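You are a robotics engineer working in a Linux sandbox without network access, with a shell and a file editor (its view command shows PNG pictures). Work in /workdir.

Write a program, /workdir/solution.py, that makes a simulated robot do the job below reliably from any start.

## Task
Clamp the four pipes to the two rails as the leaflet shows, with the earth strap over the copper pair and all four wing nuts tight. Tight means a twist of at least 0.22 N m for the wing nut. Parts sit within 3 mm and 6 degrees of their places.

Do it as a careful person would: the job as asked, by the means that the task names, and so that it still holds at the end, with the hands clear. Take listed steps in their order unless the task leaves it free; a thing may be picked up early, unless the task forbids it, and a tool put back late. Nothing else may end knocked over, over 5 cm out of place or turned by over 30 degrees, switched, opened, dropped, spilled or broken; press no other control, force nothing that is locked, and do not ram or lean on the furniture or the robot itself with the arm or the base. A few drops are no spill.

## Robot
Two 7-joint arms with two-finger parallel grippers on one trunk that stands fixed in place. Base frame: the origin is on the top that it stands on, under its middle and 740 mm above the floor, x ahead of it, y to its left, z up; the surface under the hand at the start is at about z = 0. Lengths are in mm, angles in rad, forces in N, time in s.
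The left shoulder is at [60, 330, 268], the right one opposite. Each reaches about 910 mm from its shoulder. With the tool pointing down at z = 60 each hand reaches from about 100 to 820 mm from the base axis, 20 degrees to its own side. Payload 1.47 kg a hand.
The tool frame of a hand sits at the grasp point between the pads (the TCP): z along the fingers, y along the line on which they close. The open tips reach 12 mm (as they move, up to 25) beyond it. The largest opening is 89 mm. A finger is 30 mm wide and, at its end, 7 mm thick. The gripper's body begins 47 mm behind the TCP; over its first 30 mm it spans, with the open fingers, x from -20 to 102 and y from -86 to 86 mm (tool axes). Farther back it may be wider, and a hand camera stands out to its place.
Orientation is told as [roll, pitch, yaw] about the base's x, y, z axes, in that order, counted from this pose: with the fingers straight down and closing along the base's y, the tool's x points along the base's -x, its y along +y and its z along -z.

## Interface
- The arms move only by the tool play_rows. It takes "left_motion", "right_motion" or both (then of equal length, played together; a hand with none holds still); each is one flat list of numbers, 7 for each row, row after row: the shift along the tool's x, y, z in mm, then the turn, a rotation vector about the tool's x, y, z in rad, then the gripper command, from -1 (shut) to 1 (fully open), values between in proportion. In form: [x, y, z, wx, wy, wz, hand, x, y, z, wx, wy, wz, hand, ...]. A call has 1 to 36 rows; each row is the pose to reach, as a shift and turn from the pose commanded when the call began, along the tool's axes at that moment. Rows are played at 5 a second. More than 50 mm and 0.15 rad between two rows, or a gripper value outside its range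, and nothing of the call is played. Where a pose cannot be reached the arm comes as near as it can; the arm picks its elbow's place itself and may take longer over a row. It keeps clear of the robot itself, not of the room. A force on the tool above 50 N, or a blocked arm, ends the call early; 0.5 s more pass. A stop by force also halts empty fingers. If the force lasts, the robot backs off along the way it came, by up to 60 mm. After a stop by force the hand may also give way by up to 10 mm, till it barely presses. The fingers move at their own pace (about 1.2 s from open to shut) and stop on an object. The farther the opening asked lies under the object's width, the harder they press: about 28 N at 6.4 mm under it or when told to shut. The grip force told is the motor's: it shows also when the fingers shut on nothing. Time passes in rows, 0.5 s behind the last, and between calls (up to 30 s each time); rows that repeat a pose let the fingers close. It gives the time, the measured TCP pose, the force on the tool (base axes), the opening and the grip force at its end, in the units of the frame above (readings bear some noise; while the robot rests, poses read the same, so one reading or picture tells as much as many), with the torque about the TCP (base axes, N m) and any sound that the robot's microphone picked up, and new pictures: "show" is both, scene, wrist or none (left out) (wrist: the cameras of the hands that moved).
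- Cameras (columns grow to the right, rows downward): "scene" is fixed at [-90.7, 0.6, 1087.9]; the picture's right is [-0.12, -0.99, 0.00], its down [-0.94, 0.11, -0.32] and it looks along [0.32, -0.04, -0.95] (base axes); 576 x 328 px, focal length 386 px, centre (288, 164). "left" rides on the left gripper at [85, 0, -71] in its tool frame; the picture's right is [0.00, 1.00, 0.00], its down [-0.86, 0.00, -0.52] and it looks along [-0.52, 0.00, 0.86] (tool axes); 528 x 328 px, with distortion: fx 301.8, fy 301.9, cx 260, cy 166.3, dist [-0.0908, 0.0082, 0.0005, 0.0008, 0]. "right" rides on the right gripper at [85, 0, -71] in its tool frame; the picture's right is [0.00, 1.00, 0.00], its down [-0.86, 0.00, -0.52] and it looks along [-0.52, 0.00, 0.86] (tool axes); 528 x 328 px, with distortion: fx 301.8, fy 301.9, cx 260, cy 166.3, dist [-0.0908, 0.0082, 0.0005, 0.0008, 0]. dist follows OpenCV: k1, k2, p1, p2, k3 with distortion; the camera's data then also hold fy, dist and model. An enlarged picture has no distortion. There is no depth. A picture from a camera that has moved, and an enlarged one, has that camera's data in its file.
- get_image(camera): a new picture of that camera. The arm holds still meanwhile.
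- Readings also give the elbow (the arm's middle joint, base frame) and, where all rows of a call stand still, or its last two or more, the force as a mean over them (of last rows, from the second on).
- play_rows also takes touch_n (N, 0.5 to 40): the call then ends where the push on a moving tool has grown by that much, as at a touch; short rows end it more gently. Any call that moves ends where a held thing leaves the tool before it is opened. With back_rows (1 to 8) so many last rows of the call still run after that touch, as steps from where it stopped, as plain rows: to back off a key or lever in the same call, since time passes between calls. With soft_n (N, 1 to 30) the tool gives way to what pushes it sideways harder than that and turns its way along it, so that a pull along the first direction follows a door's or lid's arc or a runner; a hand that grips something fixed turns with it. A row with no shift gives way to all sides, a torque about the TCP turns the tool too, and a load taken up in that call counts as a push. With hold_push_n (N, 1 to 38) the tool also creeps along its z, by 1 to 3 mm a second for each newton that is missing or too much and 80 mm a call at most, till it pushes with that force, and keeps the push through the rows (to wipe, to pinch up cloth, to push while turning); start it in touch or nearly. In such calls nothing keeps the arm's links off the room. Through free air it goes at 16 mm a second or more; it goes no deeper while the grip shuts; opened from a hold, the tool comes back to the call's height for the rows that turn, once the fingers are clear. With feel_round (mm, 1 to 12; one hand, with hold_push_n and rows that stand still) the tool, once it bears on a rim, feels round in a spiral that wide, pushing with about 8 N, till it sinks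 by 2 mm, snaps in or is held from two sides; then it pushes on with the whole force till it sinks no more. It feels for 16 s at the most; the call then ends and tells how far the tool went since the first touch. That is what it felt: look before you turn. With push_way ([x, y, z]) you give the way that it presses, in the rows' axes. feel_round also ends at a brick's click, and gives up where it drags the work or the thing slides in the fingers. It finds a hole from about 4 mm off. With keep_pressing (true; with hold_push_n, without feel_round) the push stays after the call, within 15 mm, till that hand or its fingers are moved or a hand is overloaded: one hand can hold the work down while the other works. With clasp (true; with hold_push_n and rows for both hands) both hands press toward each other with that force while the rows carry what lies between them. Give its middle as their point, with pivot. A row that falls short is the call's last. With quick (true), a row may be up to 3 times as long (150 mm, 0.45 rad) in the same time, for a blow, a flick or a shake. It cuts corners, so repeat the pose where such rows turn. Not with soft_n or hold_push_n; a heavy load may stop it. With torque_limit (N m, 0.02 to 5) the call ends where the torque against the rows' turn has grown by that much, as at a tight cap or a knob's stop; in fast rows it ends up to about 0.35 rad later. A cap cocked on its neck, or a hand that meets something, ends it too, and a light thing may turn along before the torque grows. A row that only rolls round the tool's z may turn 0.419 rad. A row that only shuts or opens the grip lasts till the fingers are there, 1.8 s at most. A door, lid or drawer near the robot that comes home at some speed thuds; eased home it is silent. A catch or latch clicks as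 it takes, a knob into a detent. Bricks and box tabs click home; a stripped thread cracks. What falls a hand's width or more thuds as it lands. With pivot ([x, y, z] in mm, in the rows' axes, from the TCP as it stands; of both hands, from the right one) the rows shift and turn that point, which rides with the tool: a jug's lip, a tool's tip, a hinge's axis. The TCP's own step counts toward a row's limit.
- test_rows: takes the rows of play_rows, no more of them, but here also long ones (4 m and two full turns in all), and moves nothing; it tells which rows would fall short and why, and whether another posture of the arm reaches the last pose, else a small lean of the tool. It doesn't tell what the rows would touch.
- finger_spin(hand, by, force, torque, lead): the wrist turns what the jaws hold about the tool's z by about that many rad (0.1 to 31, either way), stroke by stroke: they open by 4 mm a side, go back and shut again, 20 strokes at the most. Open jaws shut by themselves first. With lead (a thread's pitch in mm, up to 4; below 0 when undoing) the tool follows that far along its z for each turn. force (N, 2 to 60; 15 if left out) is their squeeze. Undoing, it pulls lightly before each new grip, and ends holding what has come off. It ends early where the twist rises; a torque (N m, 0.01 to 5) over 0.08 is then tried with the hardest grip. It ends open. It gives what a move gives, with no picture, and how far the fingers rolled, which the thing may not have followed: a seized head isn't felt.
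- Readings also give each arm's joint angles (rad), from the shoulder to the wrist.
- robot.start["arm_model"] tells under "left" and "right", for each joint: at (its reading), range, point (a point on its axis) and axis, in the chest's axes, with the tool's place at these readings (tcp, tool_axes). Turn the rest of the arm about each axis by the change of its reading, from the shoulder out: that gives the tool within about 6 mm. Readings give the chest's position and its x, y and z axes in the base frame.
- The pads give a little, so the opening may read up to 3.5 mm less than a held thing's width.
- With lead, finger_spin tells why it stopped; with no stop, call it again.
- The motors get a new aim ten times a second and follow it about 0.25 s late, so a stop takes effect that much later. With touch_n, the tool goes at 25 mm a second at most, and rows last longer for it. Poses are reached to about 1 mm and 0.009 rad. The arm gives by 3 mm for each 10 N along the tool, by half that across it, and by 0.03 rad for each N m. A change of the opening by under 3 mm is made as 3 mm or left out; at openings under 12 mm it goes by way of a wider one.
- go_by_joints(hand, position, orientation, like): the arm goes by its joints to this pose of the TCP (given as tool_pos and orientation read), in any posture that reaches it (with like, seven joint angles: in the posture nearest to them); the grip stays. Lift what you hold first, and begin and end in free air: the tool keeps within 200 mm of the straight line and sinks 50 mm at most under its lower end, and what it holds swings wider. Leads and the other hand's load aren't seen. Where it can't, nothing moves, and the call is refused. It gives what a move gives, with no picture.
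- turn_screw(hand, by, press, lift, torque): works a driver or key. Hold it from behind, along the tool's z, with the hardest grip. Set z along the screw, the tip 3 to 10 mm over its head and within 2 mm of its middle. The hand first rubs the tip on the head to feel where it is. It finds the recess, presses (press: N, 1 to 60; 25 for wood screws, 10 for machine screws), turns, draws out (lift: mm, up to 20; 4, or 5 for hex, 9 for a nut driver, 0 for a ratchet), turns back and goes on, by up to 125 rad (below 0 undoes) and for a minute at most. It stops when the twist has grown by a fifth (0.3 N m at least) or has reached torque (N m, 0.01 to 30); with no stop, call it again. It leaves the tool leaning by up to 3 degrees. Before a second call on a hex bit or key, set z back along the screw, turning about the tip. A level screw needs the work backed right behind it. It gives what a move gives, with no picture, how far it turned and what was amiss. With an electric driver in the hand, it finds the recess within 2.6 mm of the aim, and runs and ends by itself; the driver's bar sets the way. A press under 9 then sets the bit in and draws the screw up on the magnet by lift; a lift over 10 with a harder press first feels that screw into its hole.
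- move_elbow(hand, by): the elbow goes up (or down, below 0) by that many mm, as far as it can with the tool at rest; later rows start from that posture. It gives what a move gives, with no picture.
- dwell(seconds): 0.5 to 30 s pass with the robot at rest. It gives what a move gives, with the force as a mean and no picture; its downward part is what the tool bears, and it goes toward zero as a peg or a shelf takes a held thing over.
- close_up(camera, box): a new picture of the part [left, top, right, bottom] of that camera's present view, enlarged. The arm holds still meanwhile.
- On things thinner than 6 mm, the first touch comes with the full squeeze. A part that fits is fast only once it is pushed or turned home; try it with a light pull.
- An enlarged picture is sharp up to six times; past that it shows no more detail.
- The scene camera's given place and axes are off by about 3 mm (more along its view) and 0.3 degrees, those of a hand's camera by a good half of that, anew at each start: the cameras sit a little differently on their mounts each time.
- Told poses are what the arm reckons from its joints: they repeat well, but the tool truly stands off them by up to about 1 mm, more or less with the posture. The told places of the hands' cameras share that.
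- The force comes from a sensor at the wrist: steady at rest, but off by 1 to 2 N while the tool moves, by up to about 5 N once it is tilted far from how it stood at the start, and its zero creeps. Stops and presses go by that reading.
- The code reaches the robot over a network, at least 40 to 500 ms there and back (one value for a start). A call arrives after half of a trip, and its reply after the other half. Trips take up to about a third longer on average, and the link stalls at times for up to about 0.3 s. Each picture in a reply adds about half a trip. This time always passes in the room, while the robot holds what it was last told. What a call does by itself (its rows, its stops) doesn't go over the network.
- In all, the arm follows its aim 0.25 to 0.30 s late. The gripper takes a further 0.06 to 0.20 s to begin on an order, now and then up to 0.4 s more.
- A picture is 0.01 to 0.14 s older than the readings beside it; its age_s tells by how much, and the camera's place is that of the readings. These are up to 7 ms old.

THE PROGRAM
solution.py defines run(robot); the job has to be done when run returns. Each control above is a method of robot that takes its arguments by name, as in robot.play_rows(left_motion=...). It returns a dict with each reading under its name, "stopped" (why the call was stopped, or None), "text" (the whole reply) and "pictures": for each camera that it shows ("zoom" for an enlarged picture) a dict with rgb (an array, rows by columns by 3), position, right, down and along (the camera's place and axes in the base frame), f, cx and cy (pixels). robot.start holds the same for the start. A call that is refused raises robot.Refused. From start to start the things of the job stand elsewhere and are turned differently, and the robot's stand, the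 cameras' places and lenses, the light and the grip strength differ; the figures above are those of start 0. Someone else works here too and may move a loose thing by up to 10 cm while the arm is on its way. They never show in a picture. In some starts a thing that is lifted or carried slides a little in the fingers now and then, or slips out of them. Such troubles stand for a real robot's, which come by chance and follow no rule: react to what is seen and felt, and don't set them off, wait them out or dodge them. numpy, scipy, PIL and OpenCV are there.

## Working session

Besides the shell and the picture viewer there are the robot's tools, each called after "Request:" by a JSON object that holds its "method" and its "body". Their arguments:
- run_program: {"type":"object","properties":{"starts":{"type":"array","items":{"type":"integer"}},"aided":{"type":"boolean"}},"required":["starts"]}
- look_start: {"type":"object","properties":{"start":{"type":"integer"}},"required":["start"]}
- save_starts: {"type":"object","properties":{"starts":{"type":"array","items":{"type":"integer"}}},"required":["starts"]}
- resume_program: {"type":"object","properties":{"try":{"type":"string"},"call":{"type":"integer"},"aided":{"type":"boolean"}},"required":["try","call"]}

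Start 0 reads:
clock: 0.0
left_tool_pos: [462.1, -32.5, 253.7]
left_orientation: [0.002, 0.002, 0.002]
left_ft_force: [0.0, 0.0, 0.0]
left_torque: [0.0, 0.0, 0.0]
left_opening: 88.8
left_finger_force: 0.0
left_joint angles: [0.618, 0.229, 0.131, 1.684, -0.031, 1.232, -2.384]
left_elbow: [150.9, 257.0, 542.1]
right_tool_pos: [325.1, -503.4, 384.8]
right_orientation: [-0.002, -0.002, 0.002]
right_ft_force: [0.0, 0.0, 0.0]
right_torque: [0.0, 0.0, 0.0]
right_opening: 88.8
right_finger_force: 0.1
right_joint angles: [-0.916, -0.543, 0.23, 2.075, 0.119, 1.595, 2.424]
right_elbow: [4.0, -237.2, 544.8]
chest position: [0.1, 0.0, 267.9]
chest axes: [[1.0, 0.0, 0.0], [0.0, 1.0, 0.0], [0.0, 0.0, 1.0]]
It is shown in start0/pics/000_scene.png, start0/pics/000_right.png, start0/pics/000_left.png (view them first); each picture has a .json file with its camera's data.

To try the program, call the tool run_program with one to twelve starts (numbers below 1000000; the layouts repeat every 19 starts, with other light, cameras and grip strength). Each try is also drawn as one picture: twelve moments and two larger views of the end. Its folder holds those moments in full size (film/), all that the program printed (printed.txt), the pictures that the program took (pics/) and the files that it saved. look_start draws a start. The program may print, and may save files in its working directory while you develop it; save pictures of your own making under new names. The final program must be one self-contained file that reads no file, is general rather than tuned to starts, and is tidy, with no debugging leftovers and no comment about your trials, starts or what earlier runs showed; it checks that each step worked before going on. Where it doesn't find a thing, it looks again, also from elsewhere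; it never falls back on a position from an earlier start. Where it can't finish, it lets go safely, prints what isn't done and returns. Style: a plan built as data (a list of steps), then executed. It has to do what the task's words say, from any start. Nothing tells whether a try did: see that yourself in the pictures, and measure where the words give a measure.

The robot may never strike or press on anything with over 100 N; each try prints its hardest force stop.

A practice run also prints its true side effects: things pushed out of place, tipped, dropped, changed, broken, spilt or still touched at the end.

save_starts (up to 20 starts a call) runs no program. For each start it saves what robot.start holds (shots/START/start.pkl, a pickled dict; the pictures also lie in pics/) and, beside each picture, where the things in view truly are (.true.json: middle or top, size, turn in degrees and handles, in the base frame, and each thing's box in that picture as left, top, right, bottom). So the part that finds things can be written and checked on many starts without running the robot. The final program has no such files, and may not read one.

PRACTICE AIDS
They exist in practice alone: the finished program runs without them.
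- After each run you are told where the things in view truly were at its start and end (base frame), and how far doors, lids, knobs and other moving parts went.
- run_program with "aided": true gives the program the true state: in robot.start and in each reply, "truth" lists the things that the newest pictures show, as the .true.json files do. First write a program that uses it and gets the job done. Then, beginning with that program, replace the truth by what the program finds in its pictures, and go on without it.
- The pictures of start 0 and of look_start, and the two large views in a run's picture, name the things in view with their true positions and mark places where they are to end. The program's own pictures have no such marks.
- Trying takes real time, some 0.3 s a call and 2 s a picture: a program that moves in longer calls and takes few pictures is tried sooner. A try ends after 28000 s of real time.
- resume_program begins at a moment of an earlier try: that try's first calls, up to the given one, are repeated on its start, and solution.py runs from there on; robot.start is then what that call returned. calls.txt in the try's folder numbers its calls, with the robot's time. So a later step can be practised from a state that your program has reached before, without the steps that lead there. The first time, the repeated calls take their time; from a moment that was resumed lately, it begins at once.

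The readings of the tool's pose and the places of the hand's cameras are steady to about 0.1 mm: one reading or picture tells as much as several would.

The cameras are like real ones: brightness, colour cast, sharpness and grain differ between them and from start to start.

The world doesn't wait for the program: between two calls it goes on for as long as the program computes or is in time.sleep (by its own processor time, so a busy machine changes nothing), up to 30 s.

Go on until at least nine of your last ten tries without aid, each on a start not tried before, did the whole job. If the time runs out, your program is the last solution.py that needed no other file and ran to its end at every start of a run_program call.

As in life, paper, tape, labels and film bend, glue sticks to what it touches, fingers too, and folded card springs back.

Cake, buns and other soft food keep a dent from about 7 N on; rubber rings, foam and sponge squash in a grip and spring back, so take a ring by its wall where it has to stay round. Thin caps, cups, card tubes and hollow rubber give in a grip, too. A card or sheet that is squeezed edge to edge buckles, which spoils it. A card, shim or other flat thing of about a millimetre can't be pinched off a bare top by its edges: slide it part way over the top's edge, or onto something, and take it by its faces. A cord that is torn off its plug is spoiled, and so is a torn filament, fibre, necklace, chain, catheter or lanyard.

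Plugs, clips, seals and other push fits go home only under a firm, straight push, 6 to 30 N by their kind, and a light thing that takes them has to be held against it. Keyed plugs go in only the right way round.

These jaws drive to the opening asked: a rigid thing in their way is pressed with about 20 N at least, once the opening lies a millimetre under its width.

```bash
cd /workdir; ls -laR . | head -50; cat start0/pics/*.json; nproc; free -g
```

```text
.:
total 16
drwxr-xr-x  4 agent agent 4096 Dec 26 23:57 .
drwxr-xr-x 22 root  root  4096 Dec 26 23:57 ..
drwxr-xr-x  2 agent agent 4096 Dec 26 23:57 pics
drwxr-xr-x  3 agent agent 4096 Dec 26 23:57 start0

./pics:
total 8
drwxr-xr-x 2 agent agent 4096 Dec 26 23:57 .
drwxr-xr-x 4 agent agent 4096 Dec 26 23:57 ..

./start0:
total 12
drwxr-xr-x 3 agent agent 4096 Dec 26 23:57 .
drwxr-xr-x 4 agent agent 4096 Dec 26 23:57 ..
drwxr-xr-x 2 agent agent 4096 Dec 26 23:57 pics

./start0/pics:
total 832
drwxr-xr-x 2 agent agent   4096 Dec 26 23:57 .
drwxr-xr-x 3 agent agent   4096 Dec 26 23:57 ..
-rw-r--r-- 1 agent agent    271 Jan  1  1970 000_left.json
-rw-r--r-- 1 agent agent 238957 Jan  1  1970 000_left.png
-rw-r--r-- 1 agent agent    269 Jan  1  1970 000_right.json
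-rw-r--r-- 1 agent agent 269948 Jan  1  1970 000_right.png
-rw-r--r-- 1 agent agent    194 Jan  1  1970 000_scene.json
-rw-r--r-- 1 agent agent 317207 Jan  1  1970 000_scene.png
{"position": [376.8, -32.8, 324.9], "right": [-0.0014, 1.0, 0.0027], "down": [0.8569, -0.0002, 0.5156], "along": [0.5156, 0.0031, -0.8569], "f": 301.8, "cx": 260.0, "cy": 166.3, "fy": 301.9, "dist": [-0.0908, 0.0082, 0.0005, 0.0008, 0], "model": "radial", "age_s": 0.045}{"position": [240.1, -503.1, 454.9], "right": [-0.0025, 1.0, 0.0004], "down": [0.855, 0.0019, 0.5186], "along": [0.5186, 0.0017, -0.855], "f": 301.8, "cx": 260.0, "cy": 166.3, "fy": 301.9, "dist": [-0.0908, 0.0082, 0.0005, 0.0008, 0], "model": "radial", "age_s": 0.046}{"position": [-90.7, 0.6, 1087.9], "right": [-0.119, -0.9929, 0.0], "down": [-0.9405, 0.1127, -0.3206], "along": [0.3183, -0.0381, -0.9472], "f": 386.5, "cx": 288.0, "cy": 164.0, "age_s": 0.084}2
               total        used        free      shared  buff/cache   available
Mem:               3           0           3           0           0           3
Swap:              0           0           0
```

View /workdir/start0/pics/000_scene.png

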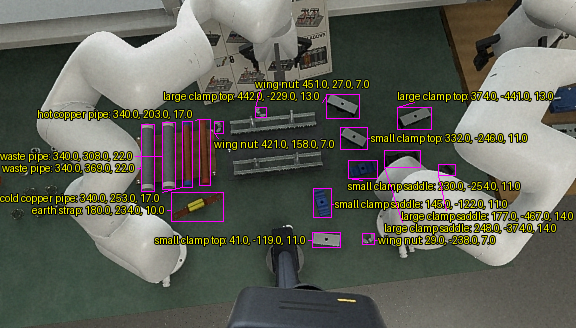

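View /workdir/start0/pics/000_right.png

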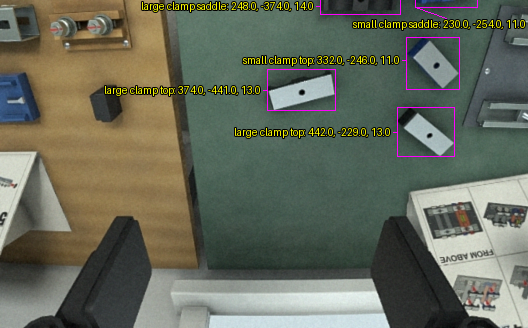

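View /workdir/start0/pics/000_left.png

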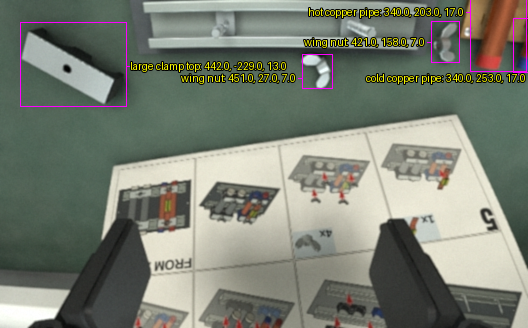

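Request:
{"method": "save_starts", "body": {"starts": [0,1,2,3,4,5,6,7,8,9,10,11,12,13,14,15,16,17,18]}}

```text
shots/0: start.pkl, pics/000_scene.true.json, pics/000_right.true.json, pics/000_left.true.json
shots/1: start.pkl, pics/000_scene.true.json, pics/000_right.true.json, pics/000_left.true.json
shots/2: start.pkl, pics/000_scene.true.json, pics/000_right.true.json, pics/000_left.true.json
shots/3: start.pkl, pics/000_scene.true.json, pics/000_right.true.json, pics/000_left.true.json
shots/4: start.pkl, pics/000_scene.true.json, pics/000_right.true.json, pics/000_left.true.json
shots/5: start.pkl, pics/000_scene.true.json, pics/000_right.true.json, pics/000_left.true.json
shots/6: start.pkl, pics/000_scene.true.json, pics/000_right.true.json, pics/000_left.true.json
shots/7: start.pkl, pics/000_scene.true.json, pics/000_right.true.json, pics/000_left.true.json
shots/8: start.pkl, pics/000_scene.true.json, pics/000_right.true.json, pics/000_left.true.json
shots/9: start.pkl, pics/000_scene.true.json, pics/000_right.true.json, pics/000_left.true.json
shots/10: start.pkl, pics/000_scene.true.json, pics/000_right.true.json, pics/000_left.true.json
shots/11: start.pkl, pics/000_scene.true.json, pics/000_right.true.json, pics/000_left.true.json
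shots/12: start.pkl, pics/000_scene.true.json, pics/000_right.true.json, pics/000_left.true.json
shots/13: start.pkl, pics/000_scene.true.json, pics/000_right.true.json, pics/000_left.true.json
shots/14: start.pkl, pics/000_scene.true.json, pics/000_right.true.json, pics/000_left.true.json
shots/15: start.pkl, pics/000_scene.true.json, pics/000_right.true.json, pics/000_left.true.json
shots/16: start.pkl, pics/000_scene.true.json, pics/000_right.true.json, pics/000_left.true.json
shots/17: start.pkl, pics/000_scene.true.json, pics/000_right.true.json, pics/000_left.true.json
shots/18: start.pkl, pics/000_scene.true.json, pics/000_right.true.json, pics/000_left.true.json
```

Request:
{"method": "look_start", "body": {"start": 1}}

```text
clock: 0.0
left_tool_pos: [450.5, 438.6, 331.8]
left_orientation: [0.002, 0.0, 0.003]
left_ft_force: [0.0, 0.0, 0.0]
left_torque: [0.0, 0.0, 0.0]
left_opening: 88.8
left_finger_force: 0.2
left_joint angles: [-0.456, -0.255, 0.161, 2.005, 0.04, 1.386, 2.838]
left_elbow: [41.9, 312.1, 564.8]
right_tool_pos: [383.5, -78.0, 318.6]
right_orientation: [0.0, 0.0, 0.002]
right_ft_force: [0.0, 0.0, 0.0]
right_torque: [0.0, 0.0, 0.0]
right_opening: 88.8
right_finger_force: 0.1
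right_joint angles: [0.744, -0.236, -0.073, 2.028, -0.017, 1.349, -2.466]
right_elbow: [50.0, -345.1, 565.0]
chest position: [-0.0, -0.1, 268.0]
chest axes: [[1.0, 0.0004, 0.0], [-0.0004, 1.0, 0.0], [0.0, 0.0, 1.0]]
pictures: runs/002_start1/pics/000_scene.png, runs/002_start1/pics/000_right.png, runs/002_start1/pics/000_left.png
```

```bash
cd /workdir; ls shots/0 shots/0/pics; cat shots/0/pics/000_scene.true.json; python3 -c "
import pickle
d=pickle.load(open('shots/0/start.pkl','rb'))
for k,v in d.items():
    if k!='pictures': print(k,':',v)
for k,v in d['pictures'].items(): print(k,{a:(b if a!='rgb' else b.shape) for a,b in v.items()})
"; python3 -V; pip list 2>/dev/null
```

```text
shots/0:
pics
start.pkl

shots/0/pics:
000_left.json
000_left.png
000_left.true.json
000_right.json
000_right.png
000_right.true.json
000_scene.json
000_scene.png
000_scene.true.json
{"time_s": 0.0, "things": [{"name": "small clamp saddle", "centre": [145.0, -122.0, 11.0], "size": [76.0, 30.0, 22.0], "yaw": 8.0, "tilt": 0, "foot_top_z": [0.0, 22.0], "box": [313, 188, 331, 217]}, {"name": "small clamp top", "centre": [332.0, -246.0, 11.0], "size": [76.0, 30.0, 21.0], "yaw": 52.0, "tilt": 0, "foot_top_z": [0.0, 21.0], "box": [340, 127, 367, 149]}, {"name": "hot copper pipe", "centre": [340.0, 203.0, 17.0], "size": [22.0, 22.0, 200.0], "yaw": -90.0, "tilt": 90, "foot_top_z": [5.0, 28.0], "box": [199, 119, 210, 185]}, {"name": "small clamp saddle", "centre": [230.0, -254.0, 11.0], "size": [76.0, 30.0, 22.0], "yaw": 99.0, "tilt": 0, "foot_top_z": [0.0, 22.0], "box": [348, 160, 377, 178]}, {"name": "small clamp top", "centre": [41.0, -119.0, 11.0], "size": [76.0, 30.0, 21.0], "yaw": 77.0, "tilt": 0, "foot_top_z": [0.0, 21.0], "box": [312, 232, 340, 247]}, {"name": "cold copper pipe", "centre":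 [340.0, 253.0, 17.0], "size": [22.0, 22.0, 200.0], "yaw": -90.0, "tilt": 90, "foot_top_z": [5.0, 28.0], "box": [182, 121, 192, 187]}, {"name": "large clamp saddle", "centre": [177.0, -467.0, 14.0], "size": [96.0, 30.0, 27.0], "yaw": 122.0, "tilt": 0, "foot_top_z": [0.0, 27.0], "box": [438, 164, 455, 175]}, {"name": "large clamp top", "centre": [374.0, -441.0, 13.0], "size": [96.0, 30.0, 26.0], "yaw": -74.0, "tilt": 0, "foot_top_z": [0.0, 26.0], "box": [397, 107, 431, 129]}, {"name": "waste pipe", "centre": [340.0, 308.0, 22.0], "size": [32.0, 32.0, 200.0], "yaw": -90.0, "tilt": 90, "foot_top_z": [5.0, 39.0], "box": [162, 122, 175, 189]}, {"name": "large clamp saddle", "centre": [248.0, -374.0, 14.0], "size": [96.0, 30.0, 27.0], "yaw": -88.0, "tilt": 0, "foot_top_z": [0.0, 27.0], "box": [384, 150, 420, 167]}, {"name": "large clamp top", "centre": [442.0, -229.0, 13.0], "size": [96.0, 30.0, 26.0], "yaw": 57.0, "tilt": 0, "foot_top_z": [0.0, 26.0], "box": [326, 94, 359, 118]}, {"name": "waste pipe", "centre": [340.0, 369.0, 22.0], "size": [32.0, 32.0, 200.0], "yaw": -90.0, "tilt": 90, "foot_top_z": [5.0, 39.0], "box": [141, 124, 154, 191]}, {"name": "earth strap", "centre": [180.0, 234.0, 10.0], "size": [152.0, 22.0, 20.0], "yaw": -71.0, "tilt": 0, "foot_top_z": [0.0, 20.0], "box": [171, 192, 223, 221]}, {"name": "wing nut", "centre": [421.0, 158.0, 7.0], "size": [39.0, 17.0, 21.0], "yaw": -168.0, "tilt": 100, "foot_top_z": [-4.0, 17.0], "box": [214, 121, 223, 133]}, {"name": "wing nut", "centre": [451.0, 27.0, 7.0], "size": [39.0, 17.0, 21.0], "yaw": 34.0, "tilt": 100, "foot_top_z": [-4.0, 17.0], "box": [255, 107, 266, 117]}, {"name": "wing nut", "centre": [29.0, -238.0, 7.0], "size": [39.0, 17.0, 21.0], "yaw": 116.0, "tilt": 100, "foot_top_z": [-4.0, 17.0], "box": [362,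 233, 374, 244]}]}stopped : None
text : clock: 0.0
left_tool_pos: [462.1, -32.5, 253.7]
left_orientation: [0.002, 0.002, 0.002]
left_ft_force: [0.0, 0.0, 0.0]
left_torque: [0.0, 0.0, 0.0]
left_opening: 88.8
left_finger_force: 0.0
left_joint angles: [0.618, 0.229, 0.131, 1.684, -0.031, 1.232, -2.384]
left_elbow: [150.9, 257.0, 542.1]
right_tool_pos: [325.1, -503.4, 384.8]
right_orientation: [-0.002, -0.002, 0.002]
right_ft_force: [0.0, 0.0, 0.0]
right_torque: [0.0, 0.0, 0.0]
right_opening: 88.8
right_finger_force: 0.1
right_joint angles: [-0.916, -0.543, 0.23, 2.075, 0.119, 1.595, 2.424]
right_elbow: [4.0, -237.2, 544.8]
chest position: [0.1, 0.0, 267.9]
chest axes: [[1.0, 0.0, 0.0], [0.0, 1.0, 0.0], [0.0, 0.0, 1.0]]
clock : 0.0
left_tool_pos : [462.1, -32.5, 253.7]
left_orientation : [0.002, 0.002, 0.002]
left_ft_force : [0.0, 0.0, 0.0]
left_torque : [0.0, 0.0, 0.0]
left_opening : 88.8
left_finger_force : 0.0
left_joint angles : [0.618, 0.229, 0.131, 1.684, -0.031, 1.232, -2.384]
left_elbow : [150.9, 257.0, 542.1]
right_tool_pos : [325.1, -503.4, 384.8]
right_orientation : [-0.002, -0.002, 0.002]
right_ft_force : [0.0, 0.0, 0.0]
right_torque : [0.0, 0.0, 0.0]
right_opening : 88.8
right_finger_force : 0.1
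right_joint angles : [-0.916, -0.543, 0.23, 2.075, 0.119, 1.595, 2.424]
right_elbow : [4.0, -237.2, 544.8]
chest position : [0.1, 0.0, 267.9]
chest axes : [[1.0, 0.0, 0.0], [0.0, 1.0, 0.0], [0.0, 0.0, 1.0]]
arm_model : {'left': {'at': [0.61785, 0.22811, 0.1309, 1.68424, -0.03142, 1.23273, -2.38447], 'range': [[-3.05433, 3.05433], [-2.02458, 2.05949], [-3.05433, 3.05433], [-0.05236, 3.15905], [-3.05433, 3.05433], [-1.65806, 3.10669], [-3.05433, 3.05433]], 'point': [[60.0, 330.0, 0.0], [60.0, 330.0, 0.0], [114.0, 291.6, 285.4], [151.4, 256.6, 273.7], [406.8, 19.2, 232.6], [406.8, 19.2, 232.6], [462.0, -32.8, 135.5]], 'axis': [[0.0, 0.0, -1.0], [0.5793, 0.8151, 0.0], [-0.1844, 0.1311, -0.9741], [0.678, 0.7345, -0.0295], [-0.6861, 0.6467, 0.3332], [0.6859, 0.7277, 0.0001], [0.0011, -0.0012, 1.0]], 'slides': [False, False, False, False, False, False, False], 'tcp': [461.9, -32.6, -14.3], 'tool_axes': [[-1.0, -0.0013, 0.0011], [-0.0013, 1.0, 0.0012], [-0.0011, 0.0012, -1.0]]}, 'right': {'at': [-0.91612, -0.5435, 0.23108, 2.0752, 0.11921, 1.59541, 2.42496], 'range': [[-3.05433, 3.05433], [-2.02458, 2.05949], [-3.05433, 3.05433], [-0.05236, 3.15905], [-3.05433, 3.05433], [-1.65806, 3.10669], [-3.05433, 3.05433]], 'point': [[60.0, -330.0, 0.0], [60.0, -330.0, 0.0], [-32.2, -209.8, 250.8], [3.9, -237.2, 277.2], [267.0, -453.2, 363.4], [267.0, -453.2, 363.4], [324.7, -503.1, 266.6]], 'axis': [[0.0, 0.0, 1.0], [0.7933, 0.6088, 0.0], [-0.3148, 0.4102, 0.8559], [0.6529, 0.7481, -0.1184], [0.7553, -0.6549, 0.027], [0.6551, 0.7555, 0.0006], [0.0022, -0.0012, -1.0]], 'slides': [False, False, False, False, False, False, False], 'tcp': [325.0, -503.3, 116.8], 'tool_axes': [[-1.0, -0.0022, -0.0022], [-0.0022, 1.0, -0.0012], [0.0022, -0.0012, -1.0]]}}
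scene {'position': array([-9.0700e+01,  6.0000e-01,  1.0879e+03]), 'right': array([-0.119 , -0.9929,  0.    ]), 'down': array([-0.9405,  0.1127, -0.3206]), 'along': array([ 0.3183, -0.0381, -0.9472]), 'f': 386.5, 'cx': 288.0, 'cy': 164.0, 'age_s': 0.084, 'rgb': (328, 576, 3)}
right {'position': array([ 240.1, -503.1,  454.9]), 'right': array([-2.5e-03,  1.0e+00,  4.0e-04]), 'down': array([0.855 , 0.0019, 0.5186]), 'along': array([ 0.5186,  0.0017, -0.855 ]), 'f': 301.8, 'cx': 260.0, 'cy': 166.3, 'fy': 301.9, 'dist': array([-0.0908,  0.0082,  0.0005,  0.0008,  0.    ]), 'model': 'radial', 'age_s': 0.046, 'rgb': (328, 528, 3)}
left {'position': array([376.8, -32.8, 324.9]), 'right': array([-0.0014,  1.    ,  0.0027]), 'down': array([ 8.569e-01, -2.000e-04,  5.156e-01]), 'along': array([ 0.5156,  0.0031, -0.8569]), 'f': 301.8, 'cx': 260.0, 'cy': 166.3, 'fy': 301.9, 'dist': array([-0.0908,  0.0082,  0.0005,  0.0008,  0.    ]), 'model': 'radial', 'age_s': 0.045, 'rgb': (328, 528, 3)}
Python 3.13.15
```

View /workdir/runs/002_start1/pics/000_scene.png

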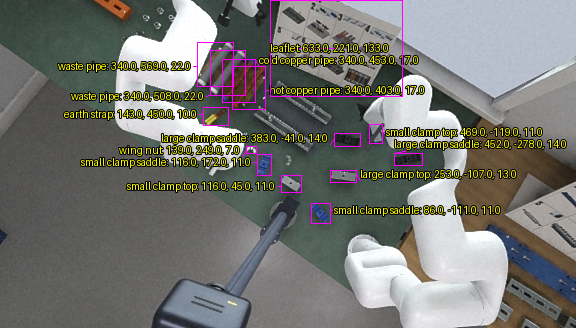

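```bash
cd /workdir; mkdir -p tmp; cat > tmp/mont.py <<'E'
import pickle, numpy as np, cv2
ims=[]
for s in range(19):
    d=pickle.load(open(f'shots/{s}/start.pkl','rb'))
    im=d['pictures']['scene']['rgb'][:,:,::-1].copy()
    cv2.putText(im,str(s),(5,20),0,0.7,(0,255,255),2)
    ims.append(im)
    p=d['pictures']['scene']
    print(s,p['position'],p['along'],p['right'],p['f'],d['left_tool_pos'],d['right_tool_pos'], d['pictures']['left']['f'])
ims.append(np.zeros_like(ims[0]));ims.append(np.zeros_like(ims[0]))
cv2.imwrite('tmp/m1.png',np.vstack([np.hstack(ims[i*3:i*3+3]) for i in range(4)]))
cv2.imwrite('tmp/m2.png',np.vstack([np.hstack(ims[i*3:i*3+3]) for i in range(4,7)]))
E
python3 tmp/mont.py; python3 -c "
import cv2,scipy,numpy,PIL;print(cv2.__version__,scipy.__version__,numpy.__version__)
import importlib
for m in ['torch','sklearn','mujoco','matplotlib','numba','skimage']:
    try: importlib.import_module(m);print(m,'ok')
    except Exception as e: print(m,'no')
"; which gcc g++ cc
```

```text
0 [-9.0700e+01  6.0000e-01  1.0879e+03] [ 0.3183 -0.0381 -0.9472] [-0.119  -0.9929  0.    ] 386.5 [462.1, -32.5, 253.7] [325.1, -503.4, 384.8] 301.8
1 [  48.6    5.3 1197.8] [ 0.105   0.0726 -0.9918] [ 0.5687 -0.8225  0.    ] 306.6 [450.5, 438.6, 331.8] [383.5, -78.0, 318.6] 301.8
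2 [ 148.7 -687.5  723.7] [ 0.2373  0.6935 -0.6802] [ 0.9461 -0.3238  0.    ] 389.2 [398.7, 235.9, 304.0] [388.4, -51.1, 298.0] 301.8
3 [  36.8   -8.6 1150.4] [ 0.1296 -0.0306 -0.9911] [-0.2301 -0.9732  0.    ] 311.9 [461.9, -31.8, 325.4] [357.1, -532.0, 331.5] 301.8
4 [-295.6  232.6 1436.8] [ 0.3306 -0.0362 -0.9431] [-0.109 -0.994  0.   ] 450.6 [374.4, 506.3, 294.6] [387.5, 54.0, 363.8] 301.8
5 [-139.3   21.8 1086.8] [ 0.3414 -0.0177 -0.9398] [-0.0517 -0.9987  0.    ] 403.8 [374.8, 112.7, 345.4] [429.1, -173.1, 276.7] 301.8
6 [-120.4  367.5  822.9] [ 0.334  -0.6234 -0.7069] [-0.8815 -0.4722  0.    ] 354.3 [315.8, -55.6, 378.0] [186.4, -710.2, 380.0] 301.8
7 [-171.4 -422.1  993.1] [ 0.4265  0.3865 -0.8178] [ 0.6715 -0.741   0.    ] 397.1 [452.1, 98.0, 275.6] [403.8, -227.8, 295.1] 301.8
8 [ -51.7   65.2 1105.8] [ 0.2915 -0.1621 -0.9427] [-0.4859 -0.874   0.    ] 275.5 [386.3, -60.8, 286.2] [334.5, -508.5, 348.1] 301.8
9 [  -9.5  -50.3 1115.1] [ 0.0998  0.174  -0.9797] [ 0.8674 -0.4977  0.    ] 269.4 [352.8, 541.0, 383.9] [463.2, 14.5, 303.6] 301.8
10 [ -528.6 -1065.1   625.5] [ 0.5637  0.7341 -0.3787] [ 0.7931 -0.609   0.    ] 450.6 [455.1, -83.0, 305.2] [346.4, -366.2, 357.2] 301.8
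11 [116.6 920.1 765.5] [ 0.235  -0.6686 -0.7055] [-0.9434 -0.3316  0.    ] 377.7 [346.9, 307.0, 346.4] [389.8, -38.0, 289.5] 301.8
12 [  15.4  -88.4 1178.8] [ 0.1351 -0.0527 -0.9894] [-0.3632 -0.9317  0.    ] 282.9 [462.3, -26.1, 318.7] [186.8, -710.3, 324.2] 301.8
13 [ -42.   -61.4 1198.6] [ 0.1962  0.1345 -0.9713] [ 0.5653 -0.8249  0.    ] 315.5 [347.7, 514.3, 308.4] [453.6, 91.7, 287.6] 301.8
14 [  164.5 -1100.2   777.6] [ 0.0257  0.7257 -0.6876] [ 0.9994 -0.0354  0.    ] 355.2 [454.8, -83.4, 278.8] [451.7, -471.0, 325.0] 301.8
15 [  -32.1 -1249.9   711.6] [ 0.2948  0.7569 -0.5832] [ 0.9318 -0.3629  0.    ] 385.8 [388.9, -46.3, 324.5] [68.1, -730.5, 324.2] 301.8
16 [   45.9 -1040.1   895. ] [ 0.1407  0.6512 -0.7457] [ 0.9775 -0.2111  0.    ] 339.1 [385.4, -69.4, 373.6] [68.5, -730.4, 297.8] 301.8
17 [ -67.  -613.  1512.3] [ 0.2151  0.1349 -0.9672] [ 0.5313 -0.8472  0.    ] 450.6 [318.4, -35.4, 384.2] [67.2, -730.2, 280.4] 301.8
18 [-235.9 -323.3 1504.8] [ 0.2906  0.084  -0.9532] [ 0.2776 -0.9607  0.    ] 450.6 [390.7, -26.2, 381.7] [68.9, -730.6, 374.2] 301.8
4.12.0 1.16.1 2.3.5
torch no
sklearn no
mujoco ok
matplotlib no
numba no
skimage nowhich: no gcc in (/usr/local/sbin:/usr/local/bin:/usr/sbin:/usr/bin:/sbin:/bin)
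which: no g++ in (/usr/local/sbin:/usr/local/bin:/usr/sbin:/usr/bin:/sbin:/bin)
which: no cc in (/usr/local/sbin:/usr/local/bin:/usr/sbin:/usr/bin:/sbin:/bin)
```

View /workdir/tmp/m1.png

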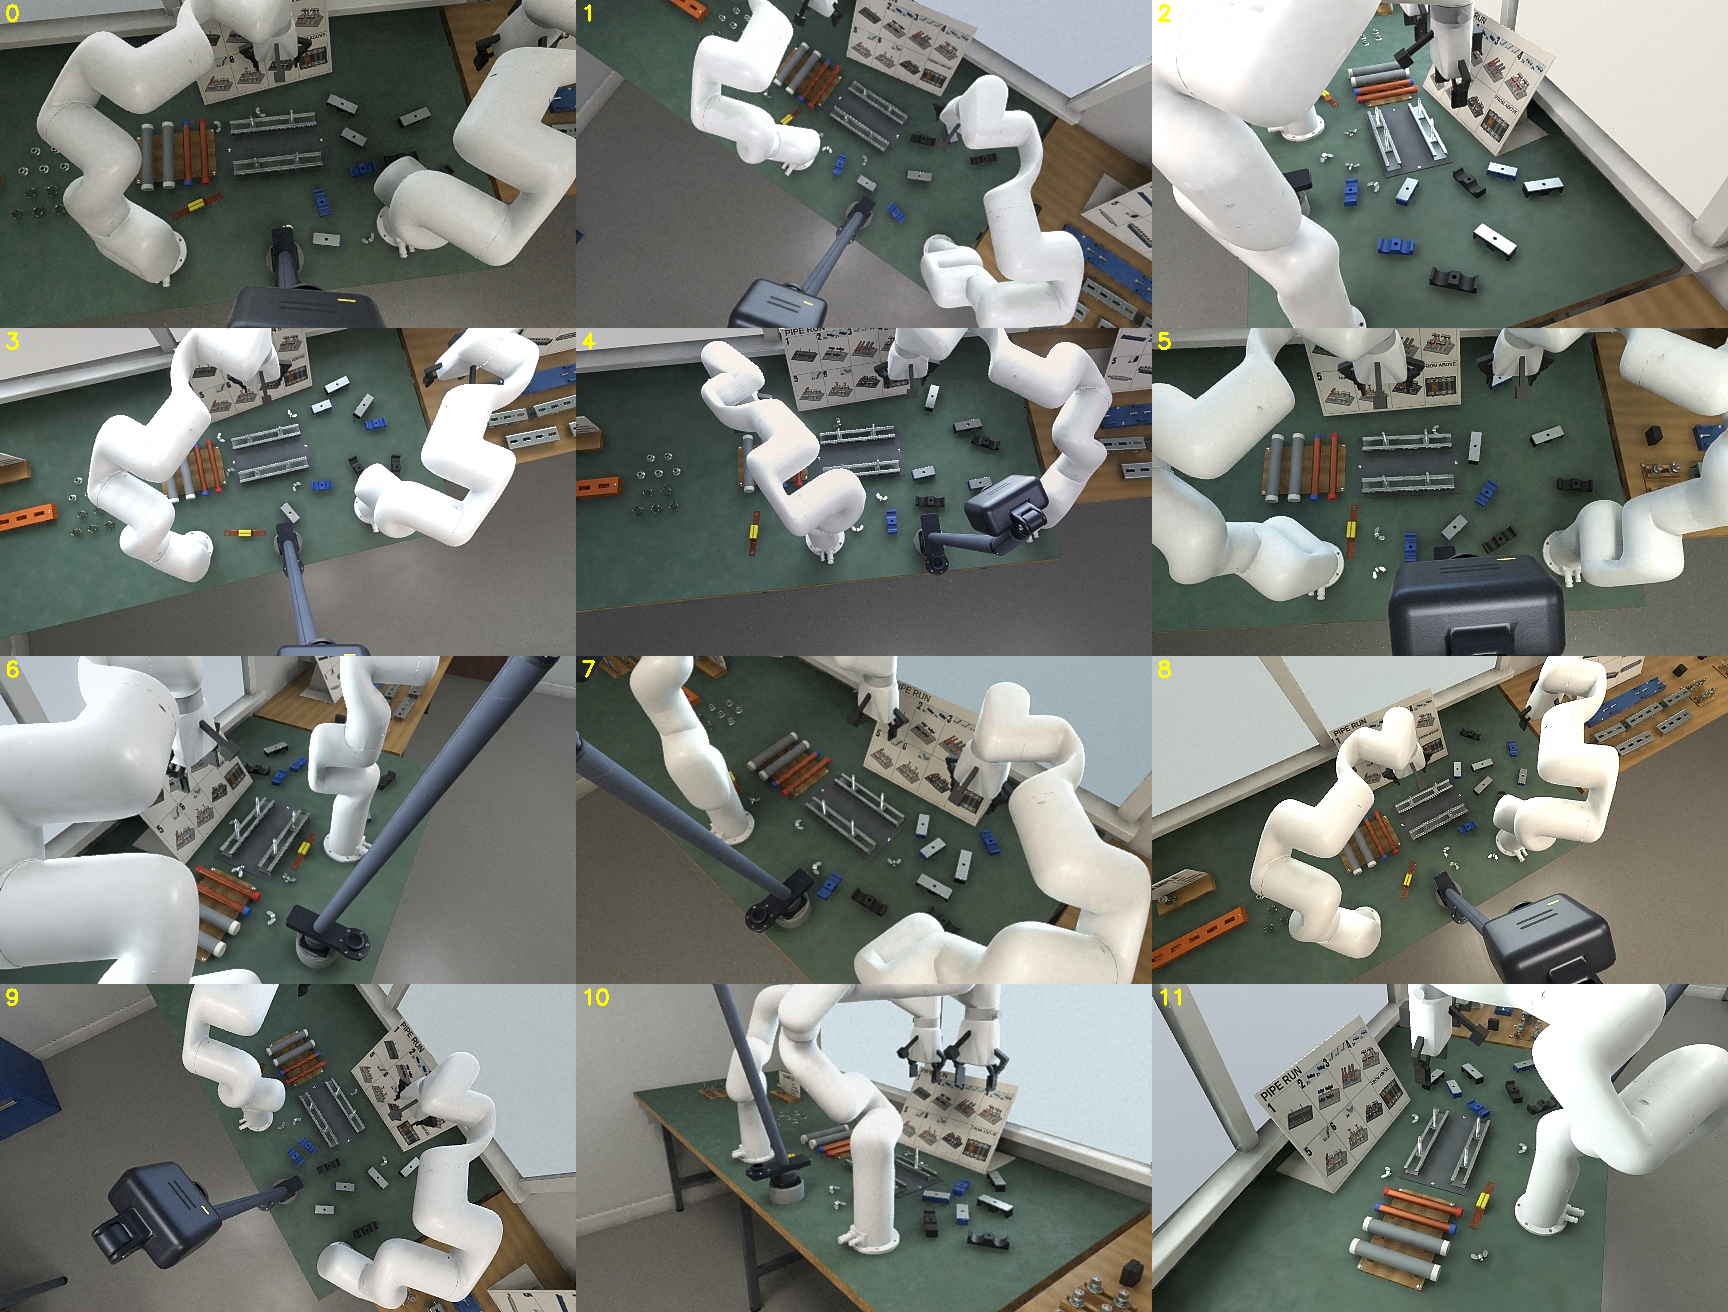

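View /workdir/tmp/m2.png

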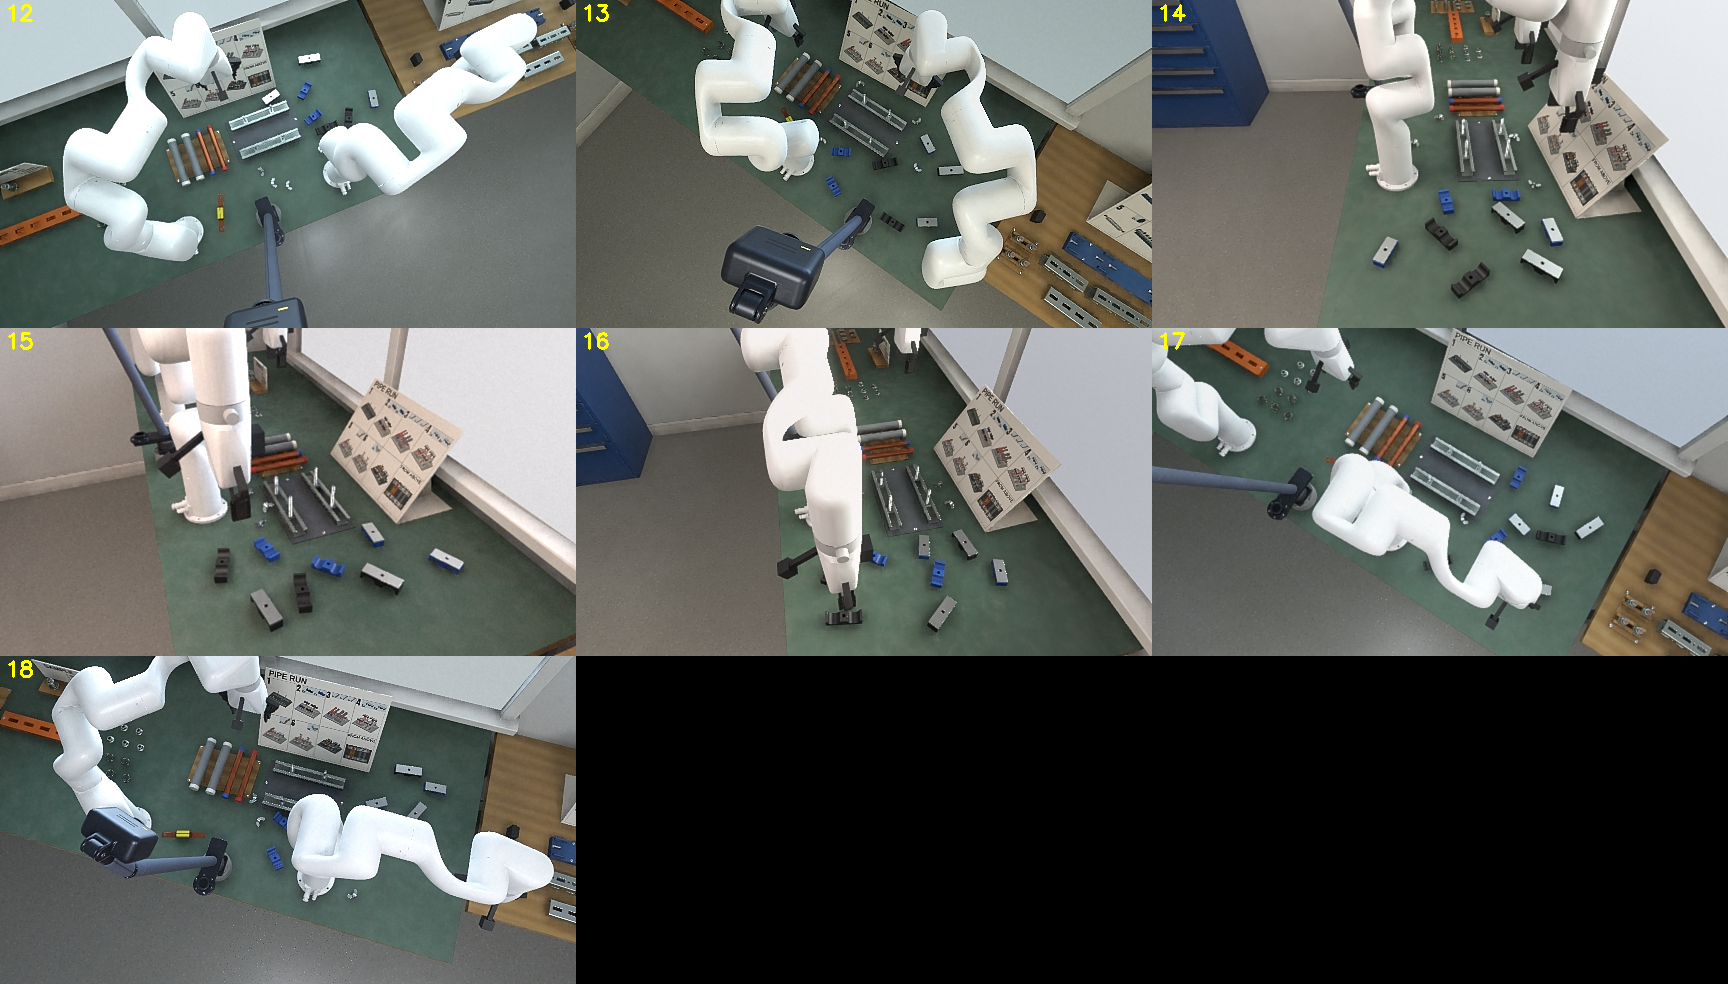

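```bash
cd /workdir; cat > tmp/lst.py <<'E'
import json
for s in range(19):
    th={}
    for c in ['scene','left','right']:
        for t in json.load(open(f'shots/{s}/pics/000_{c}.true.json'))['things']:
            th[(t['name'],tuple(t['centre']))]=t
    print('--',s,len(th))
    print('   '+'; '.join(f"{k[0].replace('clamp ','')} {[int(v) for v in k[1]]} y{t['yaw']:.0f} t{t['tilt']}" for k,t in sorted(th.items())))
    for k,t in th.items():
        ex={a:b for a,b in t.items() if a not in('name','centre','size','yaw','tilt','foot_top_z','box')}
        if ex: print(k,ex)
E
python3 tmp/lst.py
cat > solution.py <<'E'
import numpy as np, cv2
def run(robot):
    r=robot.close_up(camera='scene',box=[270,0,405,100])
    print(r['text'])
    for i,b in enumerate([[270,0,340,50],[335,0,405,50],[270,40,340,95],[335,40,405,100],[240,75,340,160],[190,35,280,115]]):
        r=robot.close_up(camera='scene',box=b)
    print({k:v for k,v in r['pictures']['zoom'].items() if k!='rgb'}, r['pictures']['zoom']['rgb'].shape)
E
```

```text
-- 0 16
   cold copper pipe [340, 253, 17] y-90 t90; earth strap [180, 234, 10] y-71 t0; hot copper pipe [340, 203, 17] y-90 t90; large saddle [177, -467, 14] y122 t0; large saddle [248, -374, 14] y-88 t0; large top [374, -441, 13] y-74 t0; large top [442, -229, 13] y57 t0; small saddle [145, -122, 11] y8 t0; small saddle [230, -254, 11] y99 t0; small top [41, -119, 11] y77 t0; small top [332, -246, 11] y52 t0; waste pipe [340, 308, 22] y-90 t90; waste pipe [340, 369, 22] y-90 t90; wing nut [29, -238, 7] y116 t100; wing nut [421, 158, 7] y-168 t100; wing nut [451, 27, 7] y34 t100
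-- 1 15
   cold copper pipe [340, 453, 17] y-90 t90; earth strap [143, 450, 10] y166 t0; hot copper pipe [340, 403, 17] y-90 t90; large saddle [383, -41, 14] y112 t0; large saddle [452, -278, 14] y135 t0; large top [253, -107, 13] y117 t0; large top [564, -143, 13] y-96 t0; leaflet [633, 221, 133] y-80 t0; small saddle [86, -111, 11] y77 t0; small saddle [116, 172, 11] y14 t0; small top [116, 45, 11] y92 t0; small top [469, -119, 11] y47 t0; waste pipe [340, 508, 22] y-90 t90; waste pipe [340, 569, 22] y-90 t90; wing nut [139, 249, 7] y-74 t100
-- 2 16
   cold copper pipe [340, 453, 17] y-90 t90; earth strap [141, 485, 10] y-66 t0; hot copper pipe [340, 403, 17] y-90 t90; large saddle [309, -302, 14] y-31 t0; large saddle [441, -56, 14] y108 t0; large top [426, -242, 13] y120 t0; large top [610, -132, 13] y-8 t0; small saddle [153, 9, 11] y77 t0; small saddle [219, -183, 11] y-22 t0; small top [286, -32, 11] y51 t0; small top [540, -45, 11] y-38 t0; waste pipe [340, 508, 22] y-90 t90; waste pipe [340, 569, 22] y-90 t90; wing nut [109, 167, 7] y28 t100; wing nut [170, 112, 7] y152 t100; wing nut [191, 257, 7] y-173 t100
-- 3 16
   cold copper pipe [340, 253, 17] y-90 t90; earth strap [72, 144, 10] y-104 t0; hot copper pipe [340, 203, 17] y-90 t90; large saddle [179, -456, 14] y165 t0; large saddle [208, -319, 14] y15 t0; large top [439, -400, 13] y132 t0; large top [543, -322, 13] y-77 t0; small saddle [178, -170, 11] y-100 t0; small saddle [361, -427, 11] y-91 t0; small top [106, -33, 11] y27 t0; small top [474, -243, 11] y-82 t0; waste pipe [340, 308, 22] y-90 t90; waste pipe [340, 369, 22] y-90 t90; wing nut [199, -78, 7] y-53 t100; wing nut [309, 151, 7] y-65 t100; wing nut [444, 159, 7] y16 t100
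-- 4 16
   cold copper pipe [340, 453, 17] y-90 t90; earth strap [99, 559, 10] y-8 t0; hot copper pipe [340, 403, 17] y-90 t90; large saddle [140, -26, 14] y-99 t0; large saddle [334, -250, 14] y-114 t0; large top [403, -199, 13] y-85 t0; large top [527, -92, 13] y-22 t0; leaflet [643, 188, 133] y-86 t0; small saddle [86, 109, 11] y177 t0; small top [186, -203, 11] y-86 t0; small top [244, -19, 11] y97 t0; waste pipe [340, 508, 22] y-90 t90; waste pipe [340, 569, 22] y-90 t90; wing nut [76, 222, 7] y93 t100; wing nut [174, 133, 7] y62 t100; wing nut [468, 254, 7] y159 t100
-- 5 16
   cold copper pipe [340, 353, 17] y-90 t90; earth strap [150, 248, 10] y-4 t0; hot copper pipe [340, 303, 17] y-90 t90; large saddle [103, -153, 14] y-60 t0; large saddle [251, -381, 14] y-97 t0; large top [380, -107, 13] y170 t0; large top [407, -324, 13] y108 t0; small saddle [94, 88, 11] y179 t0; small saddle [238, -129, 11] y-36 t0; small top [143, -33, 11] y-49 t0; small top [614, -203, 11] y-65 t0; waste pipe [340, 408, 22] y-90 t90; waste pipe [340, 469, 22] y-90 t90; wing nut [35, 176, 7] y-54 t100; wing nut [135, 175, 7] y30 t100; wing nut [447, 4, 7] y-2 t100
-- 6 16
   cold copper pipe [290, 3, 17] y-90 t90; earth strap [160, -255, 10] y92 t0; hot copper pipe [290, -47, 17] y-90 t90; large saddle [41, -680, 14] y-102 t0; large saddle [485, -520, 14] y-168 t0; large top [213, -565, 13] y-123 t0; large top [487, -668, 13] y62 t0; small saddle [363, -620, 11] y82 t0; small saddle [389, -518, 11] y96 t0; small top [62, -457, 11] y32 t0; small top [242, -729, 11] y-28 t0; waste pipe [290, 58, 22] y-90 t90; waste pipe [290, 119, 22] y-90 t90; wing nut [136, -16, 7] y125 t100; wing nut [154, -144, 7] y-10 t100; wing nut [405, -253, 6] y178 t110
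-- 7 16
   cold copper pipe [340, 353, 17] y-90 t90; earth strap [171, 489, 10] y73 t0; hot copper pipe [340, 303, 17] y-90 t90; large saddle [149, -141, 14] y99 t0; large saddle [233, -318, 14] y-91 t0; large top [297, -244, 13] y99 t0; large top [404, -266, 13] y23 t0; small saddle [112, -30, 11] y10 t0; small saddle [523, -280, 11] y-125 t0; small top [395, -168, 11] y168 t0; small top [440, -98, 11] y-151 t0; waste pipe [340, 408, 22] y-90 t90; waste pipe [340, 469, 22] y-90 t90; wing nut [129, 39, 7] y33 t100; wing nut [166, 364, 7] y126 t100; wing nut [290, -111, 7] y130 t100
-- 8 16
   cold copper pipe [340, 153, 17] y-90 t90; earth strap [124, 112, 10] y136 t0; hot copper pipe [340, 103, 17] y-90 t90; large saddle [220, -391, 14] y154 t0; large saddle [582, -450, 14] y40 t0; large top [327, -359, 13] y-75 t0; large top [415, -409, 13] y-99 t0; leaflet [641, -96, 133] y-90 t0; lock bolt [278, -814, 32] y-90 t0; small saddle [196, -202, 11] y-94 t0; small saddle [421, -578, 11] y156 t0; small top [281, -536, 11] y137 t0; small top [450, -301, 11] y-29 t0; waste pipe [340, 208, 22] y-90 t90; waste pipe [340, 269, 22] y-90 t90; wing nut [42, -230, 7] y-128 t100
-- 9 16
   cold copper pipe [340, 453, 17] y-90 t90; earth strap [148, 487, 10] y-133 t0; hot copper pipe [340, 403, 17] y-90 t90; large saddle [203, -288, 14] y175 t0; large saddle [209, -2, 14] y-7 t0; large top [354, -140, 13] y-79 t0; large top [495, -170, 13] y11 t0; leaflet [614, 103, 133] y-91 t0; small saddle [111, 103, 11] y-77 t0; small saddle [180, 115, 11] y111 t0; small top [104, -141, 11] y-32 t0; small top [222, -105, 11] y-35 t0; waste pipe [340, 508, 22] y-90 t90; waste pipe [340, 569, 22] y-90 t90; wing nut [421, -97, 7] y-130 t100; wing nut [476, 219, 7] y-172 t100
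-- 10 16
   cold copper pipe [340, 203, 17] y-90 t90; hot copper pipe [340, 153, 17] y-90 t90; large saddle [207, -379, 14] y-131 t0; large saddle [264, -515, 14] y126 t0; large top [410, -421, 13] y-86 t0; large top [540, -326, 13] y-127 t0; leaflet [648, -43, 133] y-85 t0; small saddle [424, -291, 11] y22 t0; small top [310, -393, 11] y-138 t0; small top [324, -285, 11] y-54 t0; waste pipe [340, 258, 22] y-90 t90; waste pipe [340, 319, 22] y-90 t90; wing nut [83, -146, 7] y8 t100; wing nut [125, -59, 7] y17 t100; wing nut [460, -89, 7] y76 t100; wing nut [488, 11, 7] y100 t100
-- 11 16
   cold copper pipe [340, 453, 17] y-90 t90; earth strap [201, 350, 10] y86 t0; hot copper pipe [340, 403, 17] y-90 t90; large saddle [120, -75, 14] y45 t0; large saddle [219, -116, 14] y-62 t0; large top [378, -174, 13] y-41 t0; large top [495, -96, 13] y-104 t0; small saddle [308, 5, 11] y-33 t0; small top [216, -286, 11] y44 t0; small top [413, -72, 11] y-53 t0; waste pipe [340, 508, 22] y-90 t90; waste pipe [340, 569, 22] y-90 t90; wing nut [143, 127, 7] y95 t100; wing nut [170, 492, 7] y36 t100; wing nut [467, 338, 7] y95 t100; wing nut [479, 108, 7] y112 t100
-- 12 16
   cold copper pipe [340, 153, 17] y-90 t90; earth strap [82, 180, 10] y-18 t0; hot copper pipe [340, 103, 17] y-90 t90; large saddle [253, -359, 14] y-89 t0; large saddle [254, -457, 14] y-26 t0; large top [115, -436, 13] y31 t0; large top [565, -404, 13] y79 t0; leaflet [608, -18, 133] y-92 t0; lock bolt [212, -814, 32] y-90 t0; small saddle [318, -321, 11] y-72 t0; small saddle [440, -332, 11] y-50 t0; small top [299, -592, 11] y-13 t0; small top [465, -187, 11] y104 t0; waste pipe [340, 208, 22] y-90 t90; waste pipe [340, 269, 22] y-90 t90; wing nut [85, -118, 7] y1 t100
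-- 13 16
   cold copper pipe [340, 453, 17] y-90 t90; earth strap [168, 447, 10] y-112 t0; hot copper pipe [340, 403, 17] y-90 t90; large saddle [69, -106, 14] y92 t0; large saddle [239, 40, 14] y137 t0; large top [359, -183, 13] y-52 t0; large top [472, -258, 13] y116 t0; small saddle [54, 153, 11] y65 t0; small saddle [181, 208, 11] y-59 t0; small top [142, -212, 11] y126 t0; small top [400, -53, 11] y59 t0; waste pipe [340, 508, 22] y-90 t90; waste pipe [340, 569, 22] y-90 t90; wing nut [297, -71, 7] y72 t100; wing nut [459, 33, 7] y141 t100; wing nut [464, 316, 7] y-40 t100
-- 14 16
   cold copper pipe [340, 53, 17] y-90 t90; hot copper pipe [340, 3, 17] y-90 t90; large saddle [186, -558, 14] y-50 t0; large saddle [250, -690, 14] y-144 t0; large top [368, -510, 13] y-53 t0; large top [424, -658, 13] y-39 t0; small saddle [204, -448, 11] y99 t0; small saddle [377, -429, 11] y-3 t0; small top [46, -604, 11] y65 t0; small top [477, -558, 11] y96 t0; waste pipe [340, 108, 22] y-90 t90; waste pipe [340, 169, 22] y-90 t90; wing nut [110, -179, 7] y-23 t100; wing nut [200, -38, 7] y-27 t100; wing nut [454, -160, 7] y-31 t100; wing nut [470, -383, 7] y149 t100
-- 15 16
   cold copper pipe [340, -147, 17] y-90 t90; hot copper pipe [340, -197, 17] y-90 t90; large saddle [53, -579, 14] y72 t0; large saddle [203, -727, 14] y-104 t0; large top [112, -740, 13] y100 t0; large top [393, -755, 13] y123 t0; small saddle [172, -565, 11] y-75 t0; small saddle [293, -674, 11] y134 t0; small top [456, -611, 11] y-94 t0; small top [575, -762, 11] y-63 t0; waste pipe [340, -92, 22] y-90 t90; waste pipe [340, -31, 22] y-90 t90; wing nut [150, -381, 7] y9 t100; wing nut [193, -450, 7] y-154 t100; wing nut [204, -295, 7] y-124 t100; wing nut [233, -389, 7] y22 t100
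-- 16 16
   cold copper pipe [340, -47, 17] y-90 t90; hot copper pipe [340, -97, 17] y-90 t90; large saddle [53, -540, 14] y-118 t0; large saddle [65, -689, 14] y171 t0; large top [321, -733, 13] y-143 t0; large top [466, -543, 13] y-81 t0; lock bolt [212, -1014, 32] y-90 t0; small saddle [183, -528, 11] y-35 t0; small saddle [351, -621, 11] y-119 t0; small top [342, -523, 11] y72 t0; small top [528, -652, 11] y-107 t0; waste pipe [340, 8, 22] y-90 t90; waste pipe [340, 69, 22] y-90 t90; wing nut [105, -444, 7] y9 t100; wing nut [480, -283, 7] y-156 t100; wing nut [483, -377, 7] y-50 t100
-- 17 15
   cold copper pipe [340, -147, 17] y-90 t90; earth strap [175, -62, 10] y-74 t0; hot copper pipe [340, -197, 17] y-90 t90; large saddle [57, -519, 14] y-43 t0; large saddle [329, -795, 14] y110 t0; large top [158, -835, 13] y-68 t0; large top [426, -888, 13] y-26 t0; small saddle [226, -641, 11] y-19 t0; small saddle [453, -598, 11] y4 t0; small top [311, -684, 11] y-106 t0; small top [465, -743, 11] y-166 t0; waste pipe [340, -92, 22] y-90 t90; waste pipe [340, -31, 22] y-90 t90; wing nut [79, -739, 7] y-66 t100; wing nut [229, -515, 7] y55 t100
-- 18 16
   cold copper pipe [340, 53, 17] y-90 t90; earth strap [74, 149, 10] y106 t0; hot copper pipe [340, 3, 17] y-90 t90; large saddle [226, -406, 14] y-45 t0; large saddle [274, -531, 14] y104 t0; large top [366, -603, 13] y153 t0; large top [522, -549, 13] y97 t0; small saddle [80, -181, 11] y-139 t0; small saddle [212, -173, 11] y66 t0; small top [367, -466, 11] y119 t0; small top [484, -654, 11] y-87 t0; waste pipe [340, 108, 22] y-90 t90; waste pipe [340, 169, 22] y-90 t90; wing nut [36, -464, 7] y143 t100; wing nut [194, -90, 7] y-22 t100; wing nut [267, -44, 7] y169 t100
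```

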